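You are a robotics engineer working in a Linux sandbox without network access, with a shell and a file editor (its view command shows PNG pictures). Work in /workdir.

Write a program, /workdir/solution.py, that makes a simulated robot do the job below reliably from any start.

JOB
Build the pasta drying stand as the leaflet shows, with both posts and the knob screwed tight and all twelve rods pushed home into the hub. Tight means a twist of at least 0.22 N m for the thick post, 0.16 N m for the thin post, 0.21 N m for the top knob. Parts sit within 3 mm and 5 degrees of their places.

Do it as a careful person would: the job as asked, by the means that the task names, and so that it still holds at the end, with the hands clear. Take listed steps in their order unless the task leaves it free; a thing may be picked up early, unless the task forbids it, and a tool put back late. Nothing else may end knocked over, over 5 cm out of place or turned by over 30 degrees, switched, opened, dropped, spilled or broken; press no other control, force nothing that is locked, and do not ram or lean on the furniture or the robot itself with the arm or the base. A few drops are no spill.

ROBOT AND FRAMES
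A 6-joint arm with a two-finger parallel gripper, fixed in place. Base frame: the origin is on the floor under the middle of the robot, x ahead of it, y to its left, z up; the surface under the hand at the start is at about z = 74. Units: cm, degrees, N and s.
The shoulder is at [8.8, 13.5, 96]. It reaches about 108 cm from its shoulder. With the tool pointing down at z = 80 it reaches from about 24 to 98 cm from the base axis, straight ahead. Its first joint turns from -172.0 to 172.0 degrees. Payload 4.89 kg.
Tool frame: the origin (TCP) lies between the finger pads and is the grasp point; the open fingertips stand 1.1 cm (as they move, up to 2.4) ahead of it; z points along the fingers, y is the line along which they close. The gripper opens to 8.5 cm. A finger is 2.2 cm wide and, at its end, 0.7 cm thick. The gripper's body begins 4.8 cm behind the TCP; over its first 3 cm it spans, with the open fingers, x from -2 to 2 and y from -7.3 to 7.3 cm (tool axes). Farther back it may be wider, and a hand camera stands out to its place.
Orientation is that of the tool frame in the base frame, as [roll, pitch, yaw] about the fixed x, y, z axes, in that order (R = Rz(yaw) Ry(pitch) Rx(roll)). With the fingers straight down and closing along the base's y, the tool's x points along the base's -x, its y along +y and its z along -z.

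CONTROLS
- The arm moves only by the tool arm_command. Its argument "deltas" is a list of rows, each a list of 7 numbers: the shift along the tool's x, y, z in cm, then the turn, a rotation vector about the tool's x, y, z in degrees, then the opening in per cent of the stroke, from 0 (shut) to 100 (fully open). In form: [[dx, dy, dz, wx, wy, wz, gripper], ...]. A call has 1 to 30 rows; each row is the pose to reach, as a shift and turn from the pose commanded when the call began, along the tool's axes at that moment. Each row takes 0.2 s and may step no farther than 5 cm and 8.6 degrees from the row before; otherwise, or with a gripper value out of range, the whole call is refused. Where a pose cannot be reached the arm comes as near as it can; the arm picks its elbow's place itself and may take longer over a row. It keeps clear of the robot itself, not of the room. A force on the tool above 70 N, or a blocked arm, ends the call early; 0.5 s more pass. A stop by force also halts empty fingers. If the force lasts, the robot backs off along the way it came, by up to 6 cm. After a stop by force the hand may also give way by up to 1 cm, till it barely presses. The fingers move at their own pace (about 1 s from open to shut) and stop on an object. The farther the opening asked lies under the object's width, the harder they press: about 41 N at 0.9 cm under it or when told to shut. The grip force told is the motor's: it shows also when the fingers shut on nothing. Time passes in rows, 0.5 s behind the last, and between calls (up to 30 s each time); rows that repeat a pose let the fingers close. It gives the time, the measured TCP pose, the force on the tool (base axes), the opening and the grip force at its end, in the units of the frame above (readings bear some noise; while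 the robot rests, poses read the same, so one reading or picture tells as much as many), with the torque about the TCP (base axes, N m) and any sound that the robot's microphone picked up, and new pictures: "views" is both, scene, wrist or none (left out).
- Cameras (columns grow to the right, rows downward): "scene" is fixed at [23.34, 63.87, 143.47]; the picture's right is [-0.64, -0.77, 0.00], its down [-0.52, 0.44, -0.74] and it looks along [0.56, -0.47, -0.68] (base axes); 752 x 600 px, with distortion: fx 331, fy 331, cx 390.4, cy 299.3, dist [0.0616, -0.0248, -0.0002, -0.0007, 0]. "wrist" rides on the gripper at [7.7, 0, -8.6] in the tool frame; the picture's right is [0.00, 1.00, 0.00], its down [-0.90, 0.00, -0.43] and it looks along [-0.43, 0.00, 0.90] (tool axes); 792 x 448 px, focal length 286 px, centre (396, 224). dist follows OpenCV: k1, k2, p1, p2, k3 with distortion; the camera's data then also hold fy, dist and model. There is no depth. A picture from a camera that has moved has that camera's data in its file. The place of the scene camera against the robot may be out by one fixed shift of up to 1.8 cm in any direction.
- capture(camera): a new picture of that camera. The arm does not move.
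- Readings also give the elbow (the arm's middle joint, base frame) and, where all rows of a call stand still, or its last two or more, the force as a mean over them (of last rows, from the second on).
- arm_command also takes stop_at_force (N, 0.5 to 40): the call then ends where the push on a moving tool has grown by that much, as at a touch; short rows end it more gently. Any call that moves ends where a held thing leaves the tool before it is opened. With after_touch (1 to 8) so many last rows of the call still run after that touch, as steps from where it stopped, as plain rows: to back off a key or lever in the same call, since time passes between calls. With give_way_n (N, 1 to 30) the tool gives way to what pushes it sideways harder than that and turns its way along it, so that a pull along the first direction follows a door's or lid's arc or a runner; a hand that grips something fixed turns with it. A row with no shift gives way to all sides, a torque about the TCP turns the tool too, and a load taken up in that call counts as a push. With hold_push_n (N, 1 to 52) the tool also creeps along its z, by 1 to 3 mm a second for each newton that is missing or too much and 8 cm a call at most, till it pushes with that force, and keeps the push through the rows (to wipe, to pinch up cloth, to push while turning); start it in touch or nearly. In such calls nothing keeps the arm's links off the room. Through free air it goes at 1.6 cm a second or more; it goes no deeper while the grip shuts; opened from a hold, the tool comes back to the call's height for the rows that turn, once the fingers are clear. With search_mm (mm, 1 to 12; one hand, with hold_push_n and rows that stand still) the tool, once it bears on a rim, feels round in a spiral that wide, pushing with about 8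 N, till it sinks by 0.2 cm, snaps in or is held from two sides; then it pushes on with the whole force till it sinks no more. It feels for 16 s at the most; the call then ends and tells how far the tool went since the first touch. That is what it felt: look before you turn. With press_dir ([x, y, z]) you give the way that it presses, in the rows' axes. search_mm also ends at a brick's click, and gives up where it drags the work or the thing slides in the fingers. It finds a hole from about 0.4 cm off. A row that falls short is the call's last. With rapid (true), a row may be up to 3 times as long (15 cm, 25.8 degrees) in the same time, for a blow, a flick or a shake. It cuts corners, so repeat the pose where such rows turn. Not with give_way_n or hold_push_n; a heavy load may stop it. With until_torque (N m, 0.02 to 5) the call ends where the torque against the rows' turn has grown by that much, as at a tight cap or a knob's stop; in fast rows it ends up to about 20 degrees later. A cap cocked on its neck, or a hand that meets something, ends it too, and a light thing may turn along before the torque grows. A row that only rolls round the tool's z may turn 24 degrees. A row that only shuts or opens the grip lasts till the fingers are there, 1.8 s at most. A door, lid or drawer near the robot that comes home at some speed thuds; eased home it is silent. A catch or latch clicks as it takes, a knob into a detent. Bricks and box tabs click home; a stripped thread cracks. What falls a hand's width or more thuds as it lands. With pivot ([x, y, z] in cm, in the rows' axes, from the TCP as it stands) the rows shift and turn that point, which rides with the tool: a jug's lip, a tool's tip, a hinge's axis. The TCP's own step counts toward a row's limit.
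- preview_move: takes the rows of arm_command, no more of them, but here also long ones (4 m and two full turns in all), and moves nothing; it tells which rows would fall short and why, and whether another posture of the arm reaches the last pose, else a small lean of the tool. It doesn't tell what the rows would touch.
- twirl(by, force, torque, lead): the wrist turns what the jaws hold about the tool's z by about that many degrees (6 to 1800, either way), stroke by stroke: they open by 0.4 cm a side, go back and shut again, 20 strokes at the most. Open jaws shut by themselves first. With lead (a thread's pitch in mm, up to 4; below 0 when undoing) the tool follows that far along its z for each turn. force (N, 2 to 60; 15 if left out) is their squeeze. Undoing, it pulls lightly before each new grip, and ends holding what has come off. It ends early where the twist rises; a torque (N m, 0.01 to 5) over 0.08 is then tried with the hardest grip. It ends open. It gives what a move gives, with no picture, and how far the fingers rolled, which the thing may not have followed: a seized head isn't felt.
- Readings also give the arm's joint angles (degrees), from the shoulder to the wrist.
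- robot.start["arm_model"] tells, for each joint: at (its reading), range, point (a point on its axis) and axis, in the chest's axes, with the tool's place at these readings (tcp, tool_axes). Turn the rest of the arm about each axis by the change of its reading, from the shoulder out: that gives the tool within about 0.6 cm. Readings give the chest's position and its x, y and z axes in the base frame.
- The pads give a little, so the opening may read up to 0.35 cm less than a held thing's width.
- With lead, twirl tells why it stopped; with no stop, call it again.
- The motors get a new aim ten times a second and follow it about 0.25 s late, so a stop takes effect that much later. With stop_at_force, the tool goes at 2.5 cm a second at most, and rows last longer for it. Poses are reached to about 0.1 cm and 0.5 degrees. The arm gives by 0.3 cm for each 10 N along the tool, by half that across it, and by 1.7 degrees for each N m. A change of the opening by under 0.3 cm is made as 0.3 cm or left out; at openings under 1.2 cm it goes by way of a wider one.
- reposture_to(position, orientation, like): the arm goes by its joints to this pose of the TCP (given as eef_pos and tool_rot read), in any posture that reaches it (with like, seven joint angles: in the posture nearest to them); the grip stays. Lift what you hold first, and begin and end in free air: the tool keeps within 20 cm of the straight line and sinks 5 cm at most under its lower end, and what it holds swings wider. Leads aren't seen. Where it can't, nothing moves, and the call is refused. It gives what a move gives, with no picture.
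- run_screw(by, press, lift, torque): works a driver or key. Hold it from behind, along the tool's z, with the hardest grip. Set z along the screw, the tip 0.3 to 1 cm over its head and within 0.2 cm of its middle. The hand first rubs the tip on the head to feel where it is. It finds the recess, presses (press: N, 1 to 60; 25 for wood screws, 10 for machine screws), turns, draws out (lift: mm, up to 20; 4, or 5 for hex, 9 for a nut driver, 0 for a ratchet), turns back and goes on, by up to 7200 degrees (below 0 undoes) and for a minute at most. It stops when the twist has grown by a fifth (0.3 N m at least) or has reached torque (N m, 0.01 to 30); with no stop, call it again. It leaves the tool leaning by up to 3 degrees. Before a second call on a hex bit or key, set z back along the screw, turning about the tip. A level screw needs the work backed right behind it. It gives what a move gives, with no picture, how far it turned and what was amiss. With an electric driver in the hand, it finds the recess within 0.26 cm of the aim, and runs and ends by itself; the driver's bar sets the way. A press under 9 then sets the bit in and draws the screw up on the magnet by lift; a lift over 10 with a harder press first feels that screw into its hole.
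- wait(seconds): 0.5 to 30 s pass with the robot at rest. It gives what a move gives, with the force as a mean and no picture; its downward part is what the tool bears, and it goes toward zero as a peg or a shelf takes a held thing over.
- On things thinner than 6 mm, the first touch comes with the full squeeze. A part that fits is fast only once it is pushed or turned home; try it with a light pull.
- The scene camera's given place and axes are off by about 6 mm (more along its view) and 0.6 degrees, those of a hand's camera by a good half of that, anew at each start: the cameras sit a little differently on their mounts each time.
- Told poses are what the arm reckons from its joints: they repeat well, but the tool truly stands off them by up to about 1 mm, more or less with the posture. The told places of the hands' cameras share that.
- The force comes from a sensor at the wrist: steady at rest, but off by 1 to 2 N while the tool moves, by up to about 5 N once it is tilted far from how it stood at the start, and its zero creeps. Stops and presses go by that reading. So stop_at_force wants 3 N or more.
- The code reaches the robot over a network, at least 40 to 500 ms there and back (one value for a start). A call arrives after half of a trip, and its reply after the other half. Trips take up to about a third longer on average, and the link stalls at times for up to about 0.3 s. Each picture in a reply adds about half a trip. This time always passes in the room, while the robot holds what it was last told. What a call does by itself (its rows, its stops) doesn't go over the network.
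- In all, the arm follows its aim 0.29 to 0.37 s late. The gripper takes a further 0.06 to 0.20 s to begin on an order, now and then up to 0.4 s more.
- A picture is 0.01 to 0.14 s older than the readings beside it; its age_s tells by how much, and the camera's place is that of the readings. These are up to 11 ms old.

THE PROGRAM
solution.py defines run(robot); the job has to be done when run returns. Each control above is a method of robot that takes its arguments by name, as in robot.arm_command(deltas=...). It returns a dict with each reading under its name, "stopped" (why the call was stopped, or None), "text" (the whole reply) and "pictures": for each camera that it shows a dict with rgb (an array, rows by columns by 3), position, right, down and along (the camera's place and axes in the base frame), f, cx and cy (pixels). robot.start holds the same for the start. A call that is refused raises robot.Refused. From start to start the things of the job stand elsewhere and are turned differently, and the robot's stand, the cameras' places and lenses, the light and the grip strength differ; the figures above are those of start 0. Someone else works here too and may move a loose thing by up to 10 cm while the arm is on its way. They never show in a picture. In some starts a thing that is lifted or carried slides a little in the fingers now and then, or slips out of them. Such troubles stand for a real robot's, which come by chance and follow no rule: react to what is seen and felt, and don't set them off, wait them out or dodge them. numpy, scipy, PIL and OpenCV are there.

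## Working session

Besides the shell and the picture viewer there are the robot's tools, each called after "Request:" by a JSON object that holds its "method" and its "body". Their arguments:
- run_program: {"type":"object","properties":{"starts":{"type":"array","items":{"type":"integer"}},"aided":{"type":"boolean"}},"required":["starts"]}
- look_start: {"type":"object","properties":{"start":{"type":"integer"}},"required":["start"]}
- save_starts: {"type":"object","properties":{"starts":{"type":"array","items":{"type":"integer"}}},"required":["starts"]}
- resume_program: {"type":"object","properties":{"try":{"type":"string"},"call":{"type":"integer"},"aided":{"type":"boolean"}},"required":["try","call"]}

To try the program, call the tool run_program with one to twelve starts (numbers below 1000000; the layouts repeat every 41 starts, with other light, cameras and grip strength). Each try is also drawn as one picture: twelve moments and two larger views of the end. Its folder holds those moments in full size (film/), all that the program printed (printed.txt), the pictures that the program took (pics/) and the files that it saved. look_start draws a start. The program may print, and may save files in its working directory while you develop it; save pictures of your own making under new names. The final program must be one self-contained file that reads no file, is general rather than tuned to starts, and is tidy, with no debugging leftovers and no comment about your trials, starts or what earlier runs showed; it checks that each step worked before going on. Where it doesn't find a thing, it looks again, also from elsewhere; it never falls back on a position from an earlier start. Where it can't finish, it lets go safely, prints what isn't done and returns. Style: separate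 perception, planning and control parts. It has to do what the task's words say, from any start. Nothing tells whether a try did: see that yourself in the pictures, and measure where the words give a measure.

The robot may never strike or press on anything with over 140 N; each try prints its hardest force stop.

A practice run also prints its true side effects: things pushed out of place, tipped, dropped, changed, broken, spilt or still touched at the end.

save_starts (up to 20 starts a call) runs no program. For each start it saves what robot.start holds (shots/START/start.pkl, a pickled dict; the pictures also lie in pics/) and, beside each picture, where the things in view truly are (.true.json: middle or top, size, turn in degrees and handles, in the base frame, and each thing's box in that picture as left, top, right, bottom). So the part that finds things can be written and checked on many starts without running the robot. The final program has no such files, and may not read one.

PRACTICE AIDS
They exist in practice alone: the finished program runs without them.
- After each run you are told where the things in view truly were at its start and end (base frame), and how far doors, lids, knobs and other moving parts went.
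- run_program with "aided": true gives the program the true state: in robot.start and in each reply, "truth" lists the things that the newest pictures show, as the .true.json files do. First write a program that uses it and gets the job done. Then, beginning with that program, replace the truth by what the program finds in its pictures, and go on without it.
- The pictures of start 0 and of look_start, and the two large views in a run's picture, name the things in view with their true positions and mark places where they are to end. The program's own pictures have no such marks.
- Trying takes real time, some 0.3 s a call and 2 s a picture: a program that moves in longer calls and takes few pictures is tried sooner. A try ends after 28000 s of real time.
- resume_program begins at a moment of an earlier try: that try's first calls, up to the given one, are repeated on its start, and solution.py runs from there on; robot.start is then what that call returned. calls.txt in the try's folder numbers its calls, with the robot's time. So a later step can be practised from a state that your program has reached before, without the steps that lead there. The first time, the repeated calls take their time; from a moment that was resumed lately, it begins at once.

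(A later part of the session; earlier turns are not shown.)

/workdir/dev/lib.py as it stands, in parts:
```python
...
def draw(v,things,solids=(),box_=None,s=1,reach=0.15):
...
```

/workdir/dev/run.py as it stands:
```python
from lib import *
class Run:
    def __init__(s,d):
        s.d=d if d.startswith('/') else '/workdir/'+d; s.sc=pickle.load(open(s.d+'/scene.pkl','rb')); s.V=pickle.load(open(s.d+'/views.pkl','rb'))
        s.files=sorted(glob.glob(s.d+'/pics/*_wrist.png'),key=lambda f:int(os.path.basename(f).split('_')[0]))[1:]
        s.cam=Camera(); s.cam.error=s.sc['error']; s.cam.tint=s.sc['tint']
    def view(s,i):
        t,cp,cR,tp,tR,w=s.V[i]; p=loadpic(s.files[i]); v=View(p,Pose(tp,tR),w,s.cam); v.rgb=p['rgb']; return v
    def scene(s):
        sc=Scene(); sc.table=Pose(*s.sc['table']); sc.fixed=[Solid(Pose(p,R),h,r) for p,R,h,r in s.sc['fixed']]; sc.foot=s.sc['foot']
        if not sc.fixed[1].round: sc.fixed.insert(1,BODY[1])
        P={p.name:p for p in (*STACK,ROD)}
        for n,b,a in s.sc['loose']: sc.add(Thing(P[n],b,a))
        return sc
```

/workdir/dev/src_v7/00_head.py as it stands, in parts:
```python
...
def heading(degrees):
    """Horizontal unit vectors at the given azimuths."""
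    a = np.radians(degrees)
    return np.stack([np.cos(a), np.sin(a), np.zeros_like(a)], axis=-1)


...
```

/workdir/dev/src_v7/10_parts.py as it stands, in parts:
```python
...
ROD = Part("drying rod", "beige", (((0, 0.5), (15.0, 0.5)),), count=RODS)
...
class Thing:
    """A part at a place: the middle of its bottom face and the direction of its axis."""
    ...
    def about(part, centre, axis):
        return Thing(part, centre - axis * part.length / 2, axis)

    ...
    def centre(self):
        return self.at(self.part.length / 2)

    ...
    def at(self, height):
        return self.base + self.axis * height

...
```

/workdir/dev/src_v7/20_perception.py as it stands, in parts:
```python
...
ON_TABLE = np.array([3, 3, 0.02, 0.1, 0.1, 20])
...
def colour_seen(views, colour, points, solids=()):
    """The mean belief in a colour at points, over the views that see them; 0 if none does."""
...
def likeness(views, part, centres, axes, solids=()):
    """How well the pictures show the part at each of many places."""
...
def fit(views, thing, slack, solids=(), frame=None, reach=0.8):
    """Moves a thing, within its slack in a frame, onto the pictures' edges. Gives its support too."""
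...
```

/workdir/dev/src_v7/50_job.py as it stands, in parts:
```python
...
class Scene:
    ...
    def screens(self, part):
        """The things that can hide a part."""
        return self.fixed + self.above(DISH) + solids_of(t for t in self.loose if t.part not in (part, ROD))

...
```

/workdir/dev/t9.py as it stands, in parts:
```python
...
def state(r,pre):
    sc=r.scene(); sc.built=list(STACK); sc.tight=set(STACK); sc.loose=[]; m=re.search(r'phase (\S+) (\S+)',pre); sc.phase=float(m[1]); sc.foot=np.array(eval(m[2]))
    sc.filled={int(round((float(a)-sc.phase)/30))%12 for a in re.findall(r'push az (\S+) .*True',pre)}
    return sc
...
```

```bash
cd /workdir && grep -n '##\|!!' runs/043_start23/log.txt | tail -22 | cut -c1-130; grep -n '##\|!!' runs/043_start34/log.txt | tail -22| cut -c1-130; grep -A200 '## drop brass' runs/043_start14/log.txt | grep -v fit_fallen | cut -c1-170 | sed -n 38,80p
cd dev; python3 - <<'E'
from run import *
r=Run('runs/043_start10'); 
ims=[r.view(i).rgb[...,::-1] for i in (30,32,33,34)]
r=Run('runs/043_start14'); 
ims+=[r.view(i).rgb[...,::-1] for i in (64,65)]
cv2.imwrite('/tmp/a.png',np.vstack([np.hstack(ims[i:i+2]) for i in (0,2,4)]))
E
```

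```text
1031:## drop drying rod [15.65,7.45,18.05] [0.56,0.83,0.]
1032:!! insert_rod practice drop of the drying rod
1081:## found drying rod [16.08,8.53,0.5] [0.56,0.83,-0.] cpu 4
1179:## drop drying rod [13.13,5.04,20.65] [0.91,0.41,0.]
1180:!! insert_rod practice drop of the drying rod
1213:## found drying rod [13.55,4.76,2.85] [0.85,0.42,-0.32] cpu 2
1312:## drop drying rod [-7.26,11.99,20.08] [-1.,0.,-0.]
1313:!! insert_rod practice drop of the drying rod
1327:## found drying rod [-7.39,12.11,0.5] [1.,-0.,-0.] cpu 1
1424:## drop drying rod [-0.02,17.86,30.84] [-0.39,0.92,-0.]
1425:!! insert_rod practice drop of the drying rod
1465:## found drying rod [-0.36,20.11,0.5] [-0.36,0.93,-0.] cpu 2
1560:## drop drying rod [-10.88,12.38,26.01] [-0.76,0.65,-0.]
1561:!! insert_rod practice drop of the drying rod
1651:!! seek the drying rod was not found
1652:!! recover the drying rod was not found
1653:## GAVE UP the drying rod was not found
1713:## drop drying rod [-15.84,-2.34,18.87] [-0.96,0.28,0.]
1714:!! insert_rod practice drop of the drying rod
1757:## found drying rod [-15.72,-2.38,0.51] [-0.96,0.28,0.] cpu 2
1841:!! seek the drying rod was not found
1842:## GAVE UP the drying rod was not found
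738:## drop top knob [0.09,-0.06,33.27] [-0.,-0.,1.]
739:!! put_on practice drop of the top knob
875:## drop drying rod [13.12,-3.57,21.34] [0.97,-0.26,-0.]
876:!! insert_rod practice drop of the drying rod
907:## found drying rod [11.97,-2.86,3.24] [-0.88,0.32,0.35] cpu 1
1002:## drop drying rod [-11.55,-11.72,19.57] [-0.86,-0.51,-0.]
1003:!! insert_rod practice drop of the drying rod
1042:## found drying rod [-10.6,-13.59,0.5] [0.88,0.48,0.] cpu 2
1075:!! insert_rod the drying rod is not in the hand
1150:## drop drying rod [-13.66,4.88,22.72] [-0.82,-0.57,-0.]
1151:!! insert_rod practice drop of the drying rod
1177:## found drying rod [-13.83,4.87,0.73] [0.82,0.57,-0.] cpu 1
1281:## drop drying rod [-11.17,9.87,23.65] [-0.7,0.71,0.]
1282:!! insert_rod practice drop of the drying rod
1308:## found drying rod [-11.54,9.78,1.89] [-0.71,0.69,-0.16] cpu 1
1406:## drop drying rod [-17.72,-0.56,26.97] [-0.32,0.95,-0.]
1407:!! insert_rod practice drop of the drying rod
1444:## found drying rod [-20.05,3.71,0.51] [-0.35,0.94,0.] cpu 2
1505:## drop drying rod [-31.27,-29.42,19.45] [-0.54,0.84,-0.01]
1506:!! insert_rod practice drop of the drying rod
1525:## found drying rod [-34.31,-34.07,2.11] [-0.6,0.8,-0.] cpu 1
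1563:## GAVE UP no rod can be brought to the next hole
  fit take brass collar [64.82,-13.38,74.78] d [-0.29,-0.21,0.] ang 0.2 sup 0.22
  fit fit_held brass collar [64.81,-13.27,74.76] d [-0.01,0.11,-0.02] ang 0.0 sup 0.17
!! take the brass collar is not in the hand
!! shift the brass collar is not in the hand
!! put_on the brass collar is not in the hand
>> recover
 c208 t635 let_go/grip 2 [65.86,-12.98,77.29] e [0.11,-0.05,0.32] er [0.1,-0.1,-0.2] q7 67 F [1.8,0.2,-0.6] Tz 0.0 w 4.46 0.0  
>> seek brass collar 
 c209 t638 go/travel 12 [62.26,-12.26,101.56] e [0.01,-0.05,0.06] er [0.1,-0.1,0.3] q7 -13 F [0.4,-0.6,-0.3] Tz -0.02 w 4.46 0.1  
 c210 t640 go/grip 2 [62.26,-12.25,101.55] e [0.,-0.03,0.03] er [0.1,0.,0.2] q7 -13 F [0.3,-0.6,-0.5] Tz -0.02 w 8.5 0.1  
 look 67
 c211 t644 go/travel 12 [64.47,-16.4,101.5] e [0.,0.01,0.] er [-0.1,-0.,0.1] q7 -96 F [0.4,1.2,-0.3] Tz -0.02 w 8.5 0.2  
 look 68
 c212 t651 go/travel 23 [66.08,-9.26,101.52] e [0.07,0.03,0.02] er [0.3,-0.,-0.2] q7 71 F [0.1,-0.3,0.8] Tz -0.01 w 8.5 0.1  
 look 69
## found brass collar [-5.14,11.03,0.82] [-0.65,0.49,0.58] cpu 1
>> put_on brass collar
>> take brass collar 
 c213 t660 go/travel 30 [59.03,-9.28,85.3] e [0.05,0.02,-0.07] er [-0.,0.1,-0.] q7 -145 F [-0.2,1.4,1.4] Tz -0.05 w 4.61 0.1  
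 c214 t662 go/travel 4 [58.35,-9.3,83.76] e [0.07,-0.,0.] er [0.,-0.,-0.] q7 -167 F [-0.3,0.5,1.8] Tz 0.01 w 4.61 0.1  
 look 70
  fit fit_loose brass collar [63.9,-13.49,74.81] d [-0.05,0.04,-0.] ang 5.3 sup 0.85
  fit fit_loose brass collar [63.59,-13.29,75.51] d [0.43,-0.35,-0.] ang 3.4 sup 0.55
  fit fit_loose brass collar [64.07,-13.62,74.12] d [-0.66,0.49,-0.] ang 0.3 sup 1.00
  loose resight brass collar [64.07,-13.62,74.12] d [0.13,-0.1,-0.7] ang 0.3 sup 1.00 agr 1.00
 c215 t664 take/travel 2 [59.38,-10.14,81.42] e [0.01,0.02,-0.06] er [-0.2,-0.,0.1] q7 -167 F [-0.2,1.3,1.1] Tz -0.04 w 4.61 0.1  
 c216 t669 take/feel 17 [62.58,-12.57,76.4] e [0.,0.,0.] er [0.,0.,0.] q7 -168 F [-0.5,0.6,2.2] Tz 0.0 w 4.61 0.2 stopped in row 17: the force on the tool changed 
 look 71
  fit fit_loose brass collar [64.01,-13.59,74.12] d [-0.06,0.03,0.] ang 1.8 sup 0.74
  fit fit_loose brass collar [63.84,-13.52,74.81] d [0.56,-0.48,-0.] ang 11.6 sup 0.68
  fit fit_loose brass collar [64.54,-14.05,73.42] d [-0.32,0.15,0.] ang 3.2 sup 0.14
  loose take brass collar [64.01,-13.59,74.12] d [-0.06,0.03,0.] ang 1.8 sup 0.74 agr 0.79
 c217 t671 take/travel 3 [58.4,-9.43,82.98] e [0.02,0.,-0.08] er [0.4,-0.1,-0.1] q7 -167 F [0.5,1.4,1.2] Tz -0.11 w 4.61 0.1  
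>> seek brass collar 
 c218 t677 go/travel 23 [60.27,-12.72,101.44] e [-0.07,-0.04,-0.06] er [-0.3,-0.2,-0.1] q7 -14 F [0.5,-0.3,-0.4] Tz -0.02 w 4.61 0.1  
 c219 t679 go/grip 2 [60.28,-12.7,101.52] e [-0.04,-0.,0.04] er [-0.2,-0.1,-0.1] q7 -14 F [0.5,-0.6,-0.2] Tz -0.02 w 8.5 0.0  
 look 72
 c220 t683 go/travel 12 [62.41,-16.92,101.55] e [-0.08,0.01,0.05] er [0.2,-0.,-0.3] q7 -97 F [-0.1,0.,0.] Tz -0.02 w 8.5 0.0  
 look 73
 c221 t689 go/travel 23 [64.12,-9.83,101.5] e [-0.03,0.,0.] er [0.3,0.1,-0.2] q7 70 F [0.8,-0.7,0.] Tz -0.02 w 8.5 0.0  
 look 74
## found brass collar [-5.12,11.03,0.69] [-0.75,0.3,0.59] cpu 1
!! take the brass collar is not between the fingers
```

View /tmp/a.png

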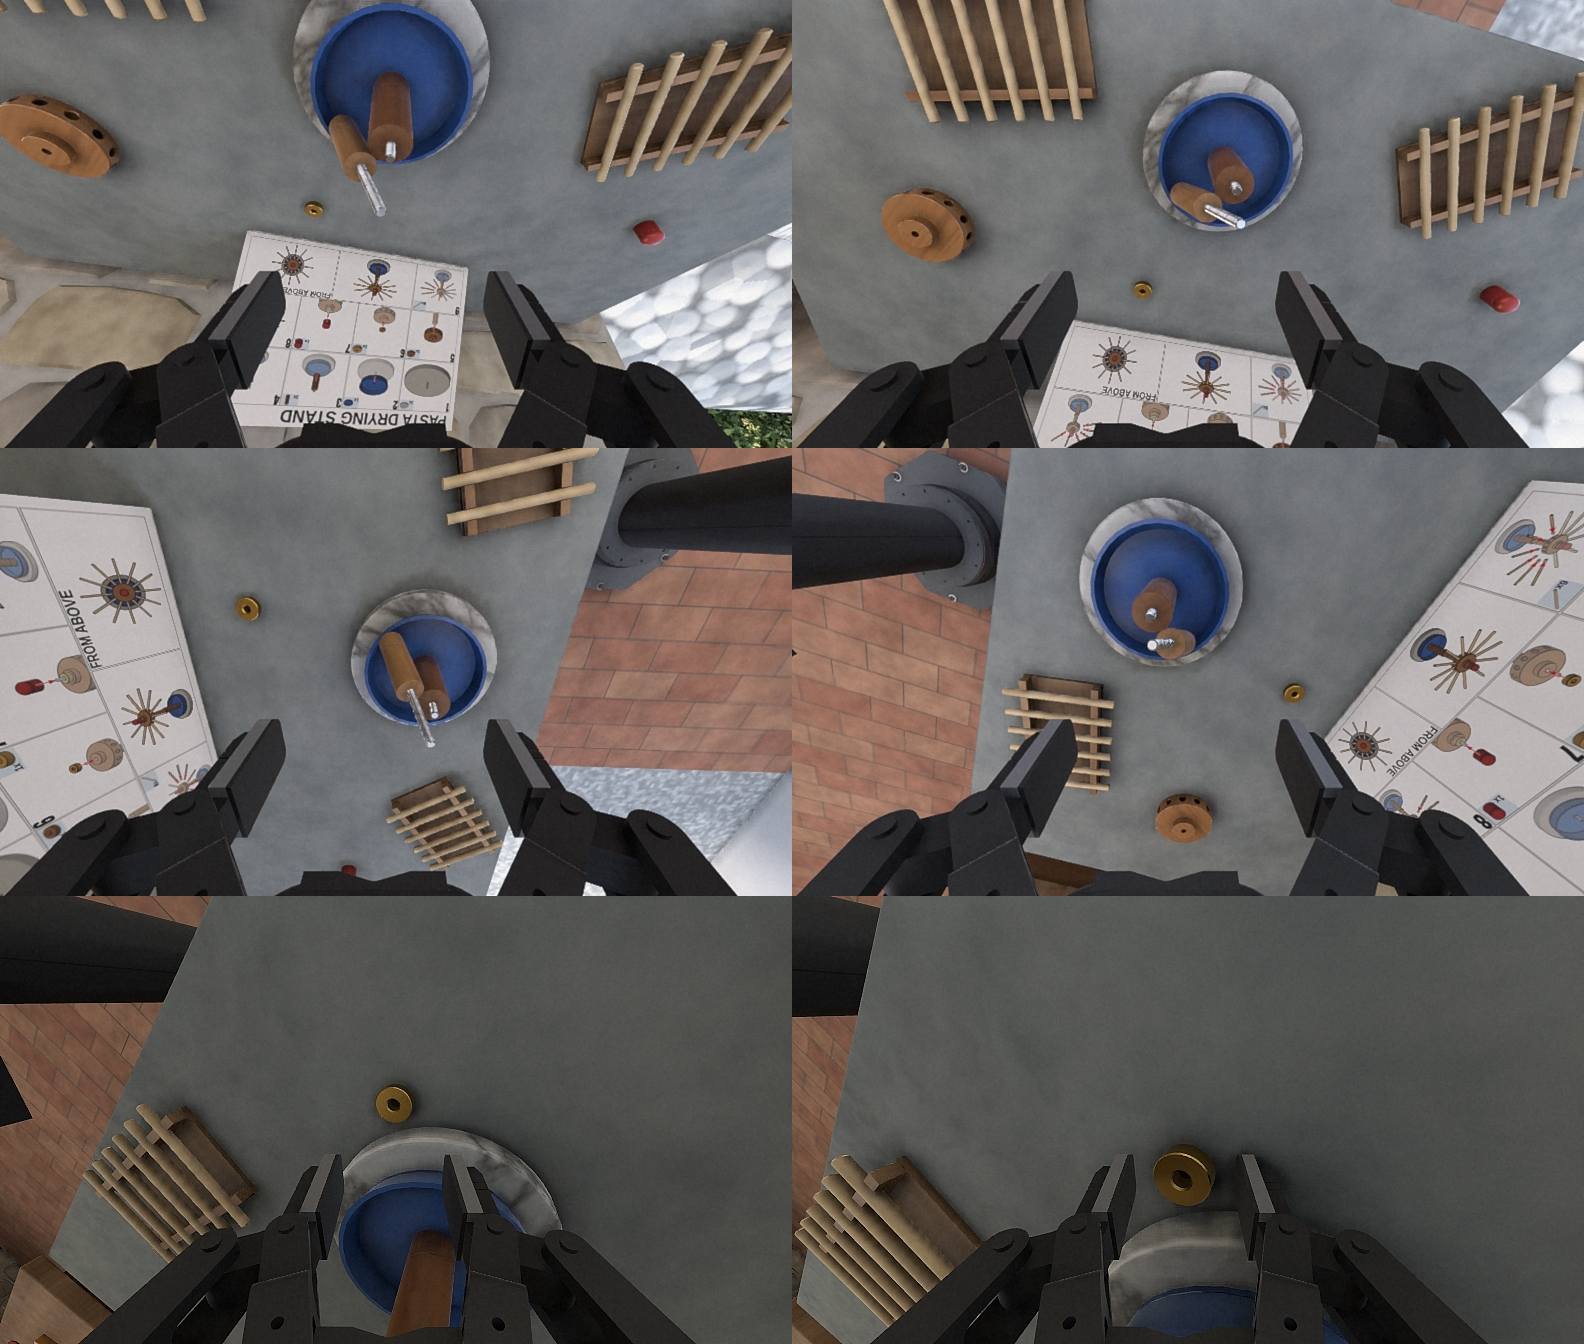

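```bash
cd /workdir && sed -n 1560,1653p runs/043_start23/log.txt | grep -v '^ c' | grep 'look\|5[0-9]\.[0-9]*,-[0-9]\.\|5[0-9]\.[0-9]*,-1[01]\.' | cut -c1-120 | tr '\n' ';' | sed 's/fit fit_fallen drying rod//g'; echo; sed -n 1060,1090p runs/043_start34/log.txt | cut -c1-200;  sed -n 1525,1565p runs/043_start34/log.txt | cut -c1-160 | grep -v fit_loose
```

```text
 look 182; look 183; look 184; look 185; look 186; look 187; look 188; look 189; look 190; look 191; look 192; look 193; look 194; look 195;
  fit take drying rod [62.06,-30.69,74.49] d [-0.05,0.03,-0.] ang 0.5 sup 0.92
  fit fit_held drying rod [62.06,-30.69,74.43] d [0.,0.,-0.06] ang 0.3 sup 0.93
 c387 t1063 pick/travel 3 [61.03,-31.26,79.53] e [0.01,0.02,-0.01] er [-0.3,-0.1,-0.1] q7 -71 F [-0.1,0.6,-1.] Tz 0.01 w 0.95 36.5  
>> insert_rod
 c388 t1069 go/travel 23 [84.7,-20.45,97.37] e [0.02,-0.05,-0.03] er [0.2,0.,-0.] q7 -8 F [-0.4,0.8,-0.6] Tz 0.02 w 0.95 36.2  
 look 130
>> check_load 
  fit fit_held drying rod [85.8,-20.69,95.14] d [-0.02,0.02,-0.07] ang 0.8 sup 0.93
  fit fit_held drying rod [86.71,-20.95,93.86] d [-0.39,0.12,0.29] ang 0.3 sup 0.65
  load [6.38,0.04,2.05] [-1.,0.,0.02] agr 0.96 0.70 slid 0.18
  fit stand_in_place flour dish [72.73,-17.09,77.4] d [0.08,0.01,0.] ang 0.0 sup 0.79
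  hole None
 c389 t1071 insert_rod/travel 2 [83.82,-20.21,97.48] e [0.02,-0.04,0.03] er [0.2,-0.1,0.2] q7 -9 F [-0.4,0.3,-1.4] Tz 0.02 w 0.95 36.5  
 c390 t1077 ease/feel 29 [82.72,-19.8,97.49] e [0.26,0.02,0.03] er [0.7,0.6,0.1] q7 -8 F [1.8,0.5,-3.2] Tz 0.0 w 0.95 36.8  
 c391 t1080 ease/feel 30 [82.18,-19.61,97.66] e [0.,0.,0.] er [0.,0.,0.] q7 -8 F [0.,0.7,-0.6] Tz 0.02 w 0.0 30.0 stopped in row 10: the held thing left the tool; 
!! insert_rod the drying rod is not in the hand
>> recover
 c392 t1081 let_go/grip 2 [82.18,-19.62,97.66] e [0.,-0.01,0.] er [0.,0.,0.] q7 -8 F [0.,0.5,-0.9] Tz 0.02 w 2.21 0.0  
 c393 t1083 draw_back/travel 4 [82.19,-19.53,102.64] e [0.02,0.,-0.02] er [0.,0.,0.] q7 -8 F [0.2,0.6,-1.7] Tz 0.01 w 2.21 0.0  
>> inspect drying rod
 c394 t1084 go/travel 5 [80.53,-19.24,104.52] e [0.08,-0.01,-0.01] er [0.2,-0.1,-0.1] q7 -11 F [0.,-0.1,-0.6] Tz -0.01 w 2.21 0.0  
 c395 t1086 go/grip 2 [80.54,-19.24,104.51] e [0.06,-0.01,-0.01] er [0.1,0.,-0.] q7 -10 F [0.,0.1,-0.5] Tz -0.01 w 8.47 0.0  
 look 131
 c396 t1088 go/travel 7 [80.6,-20.64,104.5] e [0.02,-0.04,-0.03] er [-0.,-0.2,-0.1] q7 -55 F [-0.3,0.6,-1.1] Tz -0.01 w 8.47 0.0  
 look 132
  fit fit_mounted drying rod [83.39,-20.01,94.59] d [1.,-0.28,-0.71] ang 5.1 sup 0.96
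  fit fit_mounted drying rod [83.41,-20.01,94.58] d [0.24,-0.07,-0.72] ang 5.0 sup 0.97
  fit fit_mounted drying rod [83.42,-20.01,94.57] d [-0.52,0.14,-0.73] ang 4.9 sup 0.97
  rodend az -15 ex 1.02 yaw 0.0 droop -5.0 sup 0.97
>> shift drying rod
>> take drying rod 
## found drying rod [-34.31,-34.07,2.11] [-0.6,0.8,-0.] cpu 1
>> shift drying rod
>> take drying rod 
 c542 t1603 go/travel 12 [39.1,-52.14,86.51] e [0.04,-0.01,0.] er [0.2,0.,0.1] q7 -17 F [0.4,1.1,-0.7] Tz 0.03 w 2.24 0.1  
 look 185
  loose resight drying rod [38.4,-51.18,76.11] d [0.06,-0.01,-0.] ang 0.0 sup 0.96 agr 0.78
 c543 t1604 take/travel 2 [39.12,-52.13,84.5] e [0.,0.,-0.01] er [0.2,-0.,0.] q7 -17 F [-0.1,0.8,-0.9] Tz 0.02 w 2.24 0.1  
 c544 t1608 take/feel 17 [39.13,-52.13,77.55] e [0.01,0.,0.04] er [-0.2,-0.1,0.] q7 -17 F [0.2,1.2,-0.7] Tz 0.01 w 2.24 0.1  
 look 186
  loose take drying rod [38.41,-51.15,76.11] d [0.01,0.03,-0.] ang 0.0 sup 0.89 agr 0.84
 c545 t1610 take/grip 2 [39.14,-52.12,77.49] e [0.02,0.01,-0.02] er [-0.2,-0.1,0.] q7 -17 F [0.1,1.6,-1.2] Tz 0.02 w 0.95 36.5  
 look 187
  fit take drying rod [38.47,-51.12,76.11] d [0.06,0.03,-0.] ang 0.1 sup 0.90
  fit fit_held drying rod [38.47,-51.12,76.04] d [-0.,0.01,-0.07] ang 0.4 sup 0.91
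 c546 t1612 pick/travel 3 [39.14,-52.13,80.58] e [0.02,0.,0.07] er [-0.2,-0.1,0.] q7 -17 F [-0.4,0.7,-1.6] Tz 0.01 w 0.95 36.8  
>> insert_rod
 c547 t1620 go/travel 30 [75.85,-5.12,96.72] e [0.02,-0.04,0.04] er [-0.1,0.2,0.1] q7 90 F [0.4,1.1,-1.1] Tz 0.02 w 0.95 36.7  
 c548 t1621 go/travel 1 [75.84,-5.08,96.73] e [0.01,-0.,0.05] er [-0.1,0.2,0.1] q7 90 F [0.4,1.3,-1.2] Tz 0.02 w 0.95 37.1  
 look 188
>> check_load 
  load [-6.3,0.08,1.4] [1.,-0.,-0.] agr 0.85 0.85 slid 0.00
  fit stand_in_place flour dish [72.75,-17.03,77.4] d [0.1,0.06,0.] ang 0.0 sup 0.84
  hole -0.16
  fit fit_held drying rod [76.19,-3.88,95.32] d [-0.03,0.05,-0.03] ang 0.4 sup 0.91
 c549 t1622 insert_rod/travel 2 [75.76,-5.97,96.7] e [-0.,0.02,0.02] er [-0.1,0.2,0.1] q7 89 F [0.5,1.,-1.3] Tz 0.02 w 0.95 37.2  
 c550 t1628 ease/feel 28 [75.44,-7.3,96.69] e [0.04,0.04,0.] er [-0.,0.1,0.1] q7 88 F [0.5,1.6,-1.5] Tz 0.01 w 0.95 36.6  
 c551 t1635 ease/feel 29 [75.1,-8.5,96.8] e [0.1,0.43,0.11] er [-0.6,0.9,0.] q7 87 F [-0.3,4.7,-0.6] Tz -0.08 w 0.95 36.9  
  push az 75 bank 0 front 1 True [0.04,-0.01,0.12]
 c552 t1636 release/grip 2 [75.14,-8.6,96.71] e [0.04,-0.1,-0.09] er [0.,0.,-0.5] q7 86 F [0.2,1.5,-1.2] Tz 0.01 w 2.24 0.0  
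 c553 t1638 release/travel 4 [75.02,-8.63,100.72] e [-0.01,-0.08,-0.08] er [0.,0.,-0.5] q7 86 F [0.,0.6,-1.8] Tz 0.01 w 2.24 0.1  
>> shift drying rod
>> shift drying rod
## GAVE UP no rod can be brought to the next hole
 c554 t1662 draw_back/travel 4 [74.9,-8.76,105.74] e [-0.05,-0.11,-0.03] er [0.,0.,-0.3] q7 86 F [0.4,0.7,-2.] Tz 0.01 w 2.24 0.1  
>> withdraw
```

```bash
cd /workdir/dev; python3 - <<'E'
from t9 import *
r=Run('runs/043_start23'); 
L=open(r.d+'/log.txt').read(); pre=L[:L.index(' look 184')]
sc=state(r,pre); t=Thing.about(ROD,np.array([52.7,-6.5,74.5]),heading(-46.))
vs=[r.view(i) for i in range(184,196)]; sol=sc.screens(ROD)
for n in (3,7,12):
    print(n,likeness(vs[:n],ROD,t.centre[None],t.axis[None],sol),colour_seen(vs[:n],'beige',np.array([t.at(h) for h in np.arange(1,14.1,1)]),sol),fit(vs[:n],t,ON_TABLE,sol)[1])
ims=[draw(v,[t],sol) for v in vs[:4]]
cv2.imwrite('/tmp/a.png',np.vstack([np.hstack(ims[i:i+2]) for i in (0,2)]))
E
```

```text
3 [0.96] [0.99 0.99 0.99 0.99 0.98 0.99 0.98 0.98 0.98 0.99 0.98 0.98 0.98 0.98] 0.9882352941176471
7 [0.95] [0.99 0.99 0.99 0.99 0.98 0.98 0.98 0.98 0.98 0.98 0.98 0.98 0.98 0.98] 0.9788135593220338
12 [0.96] [0.99 0.99 0.99 0.99 0.98 0.98 0.98 0.99 0.98 0.98 0.98 0.98 0.98 0.98] 0.9673321234119783
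```

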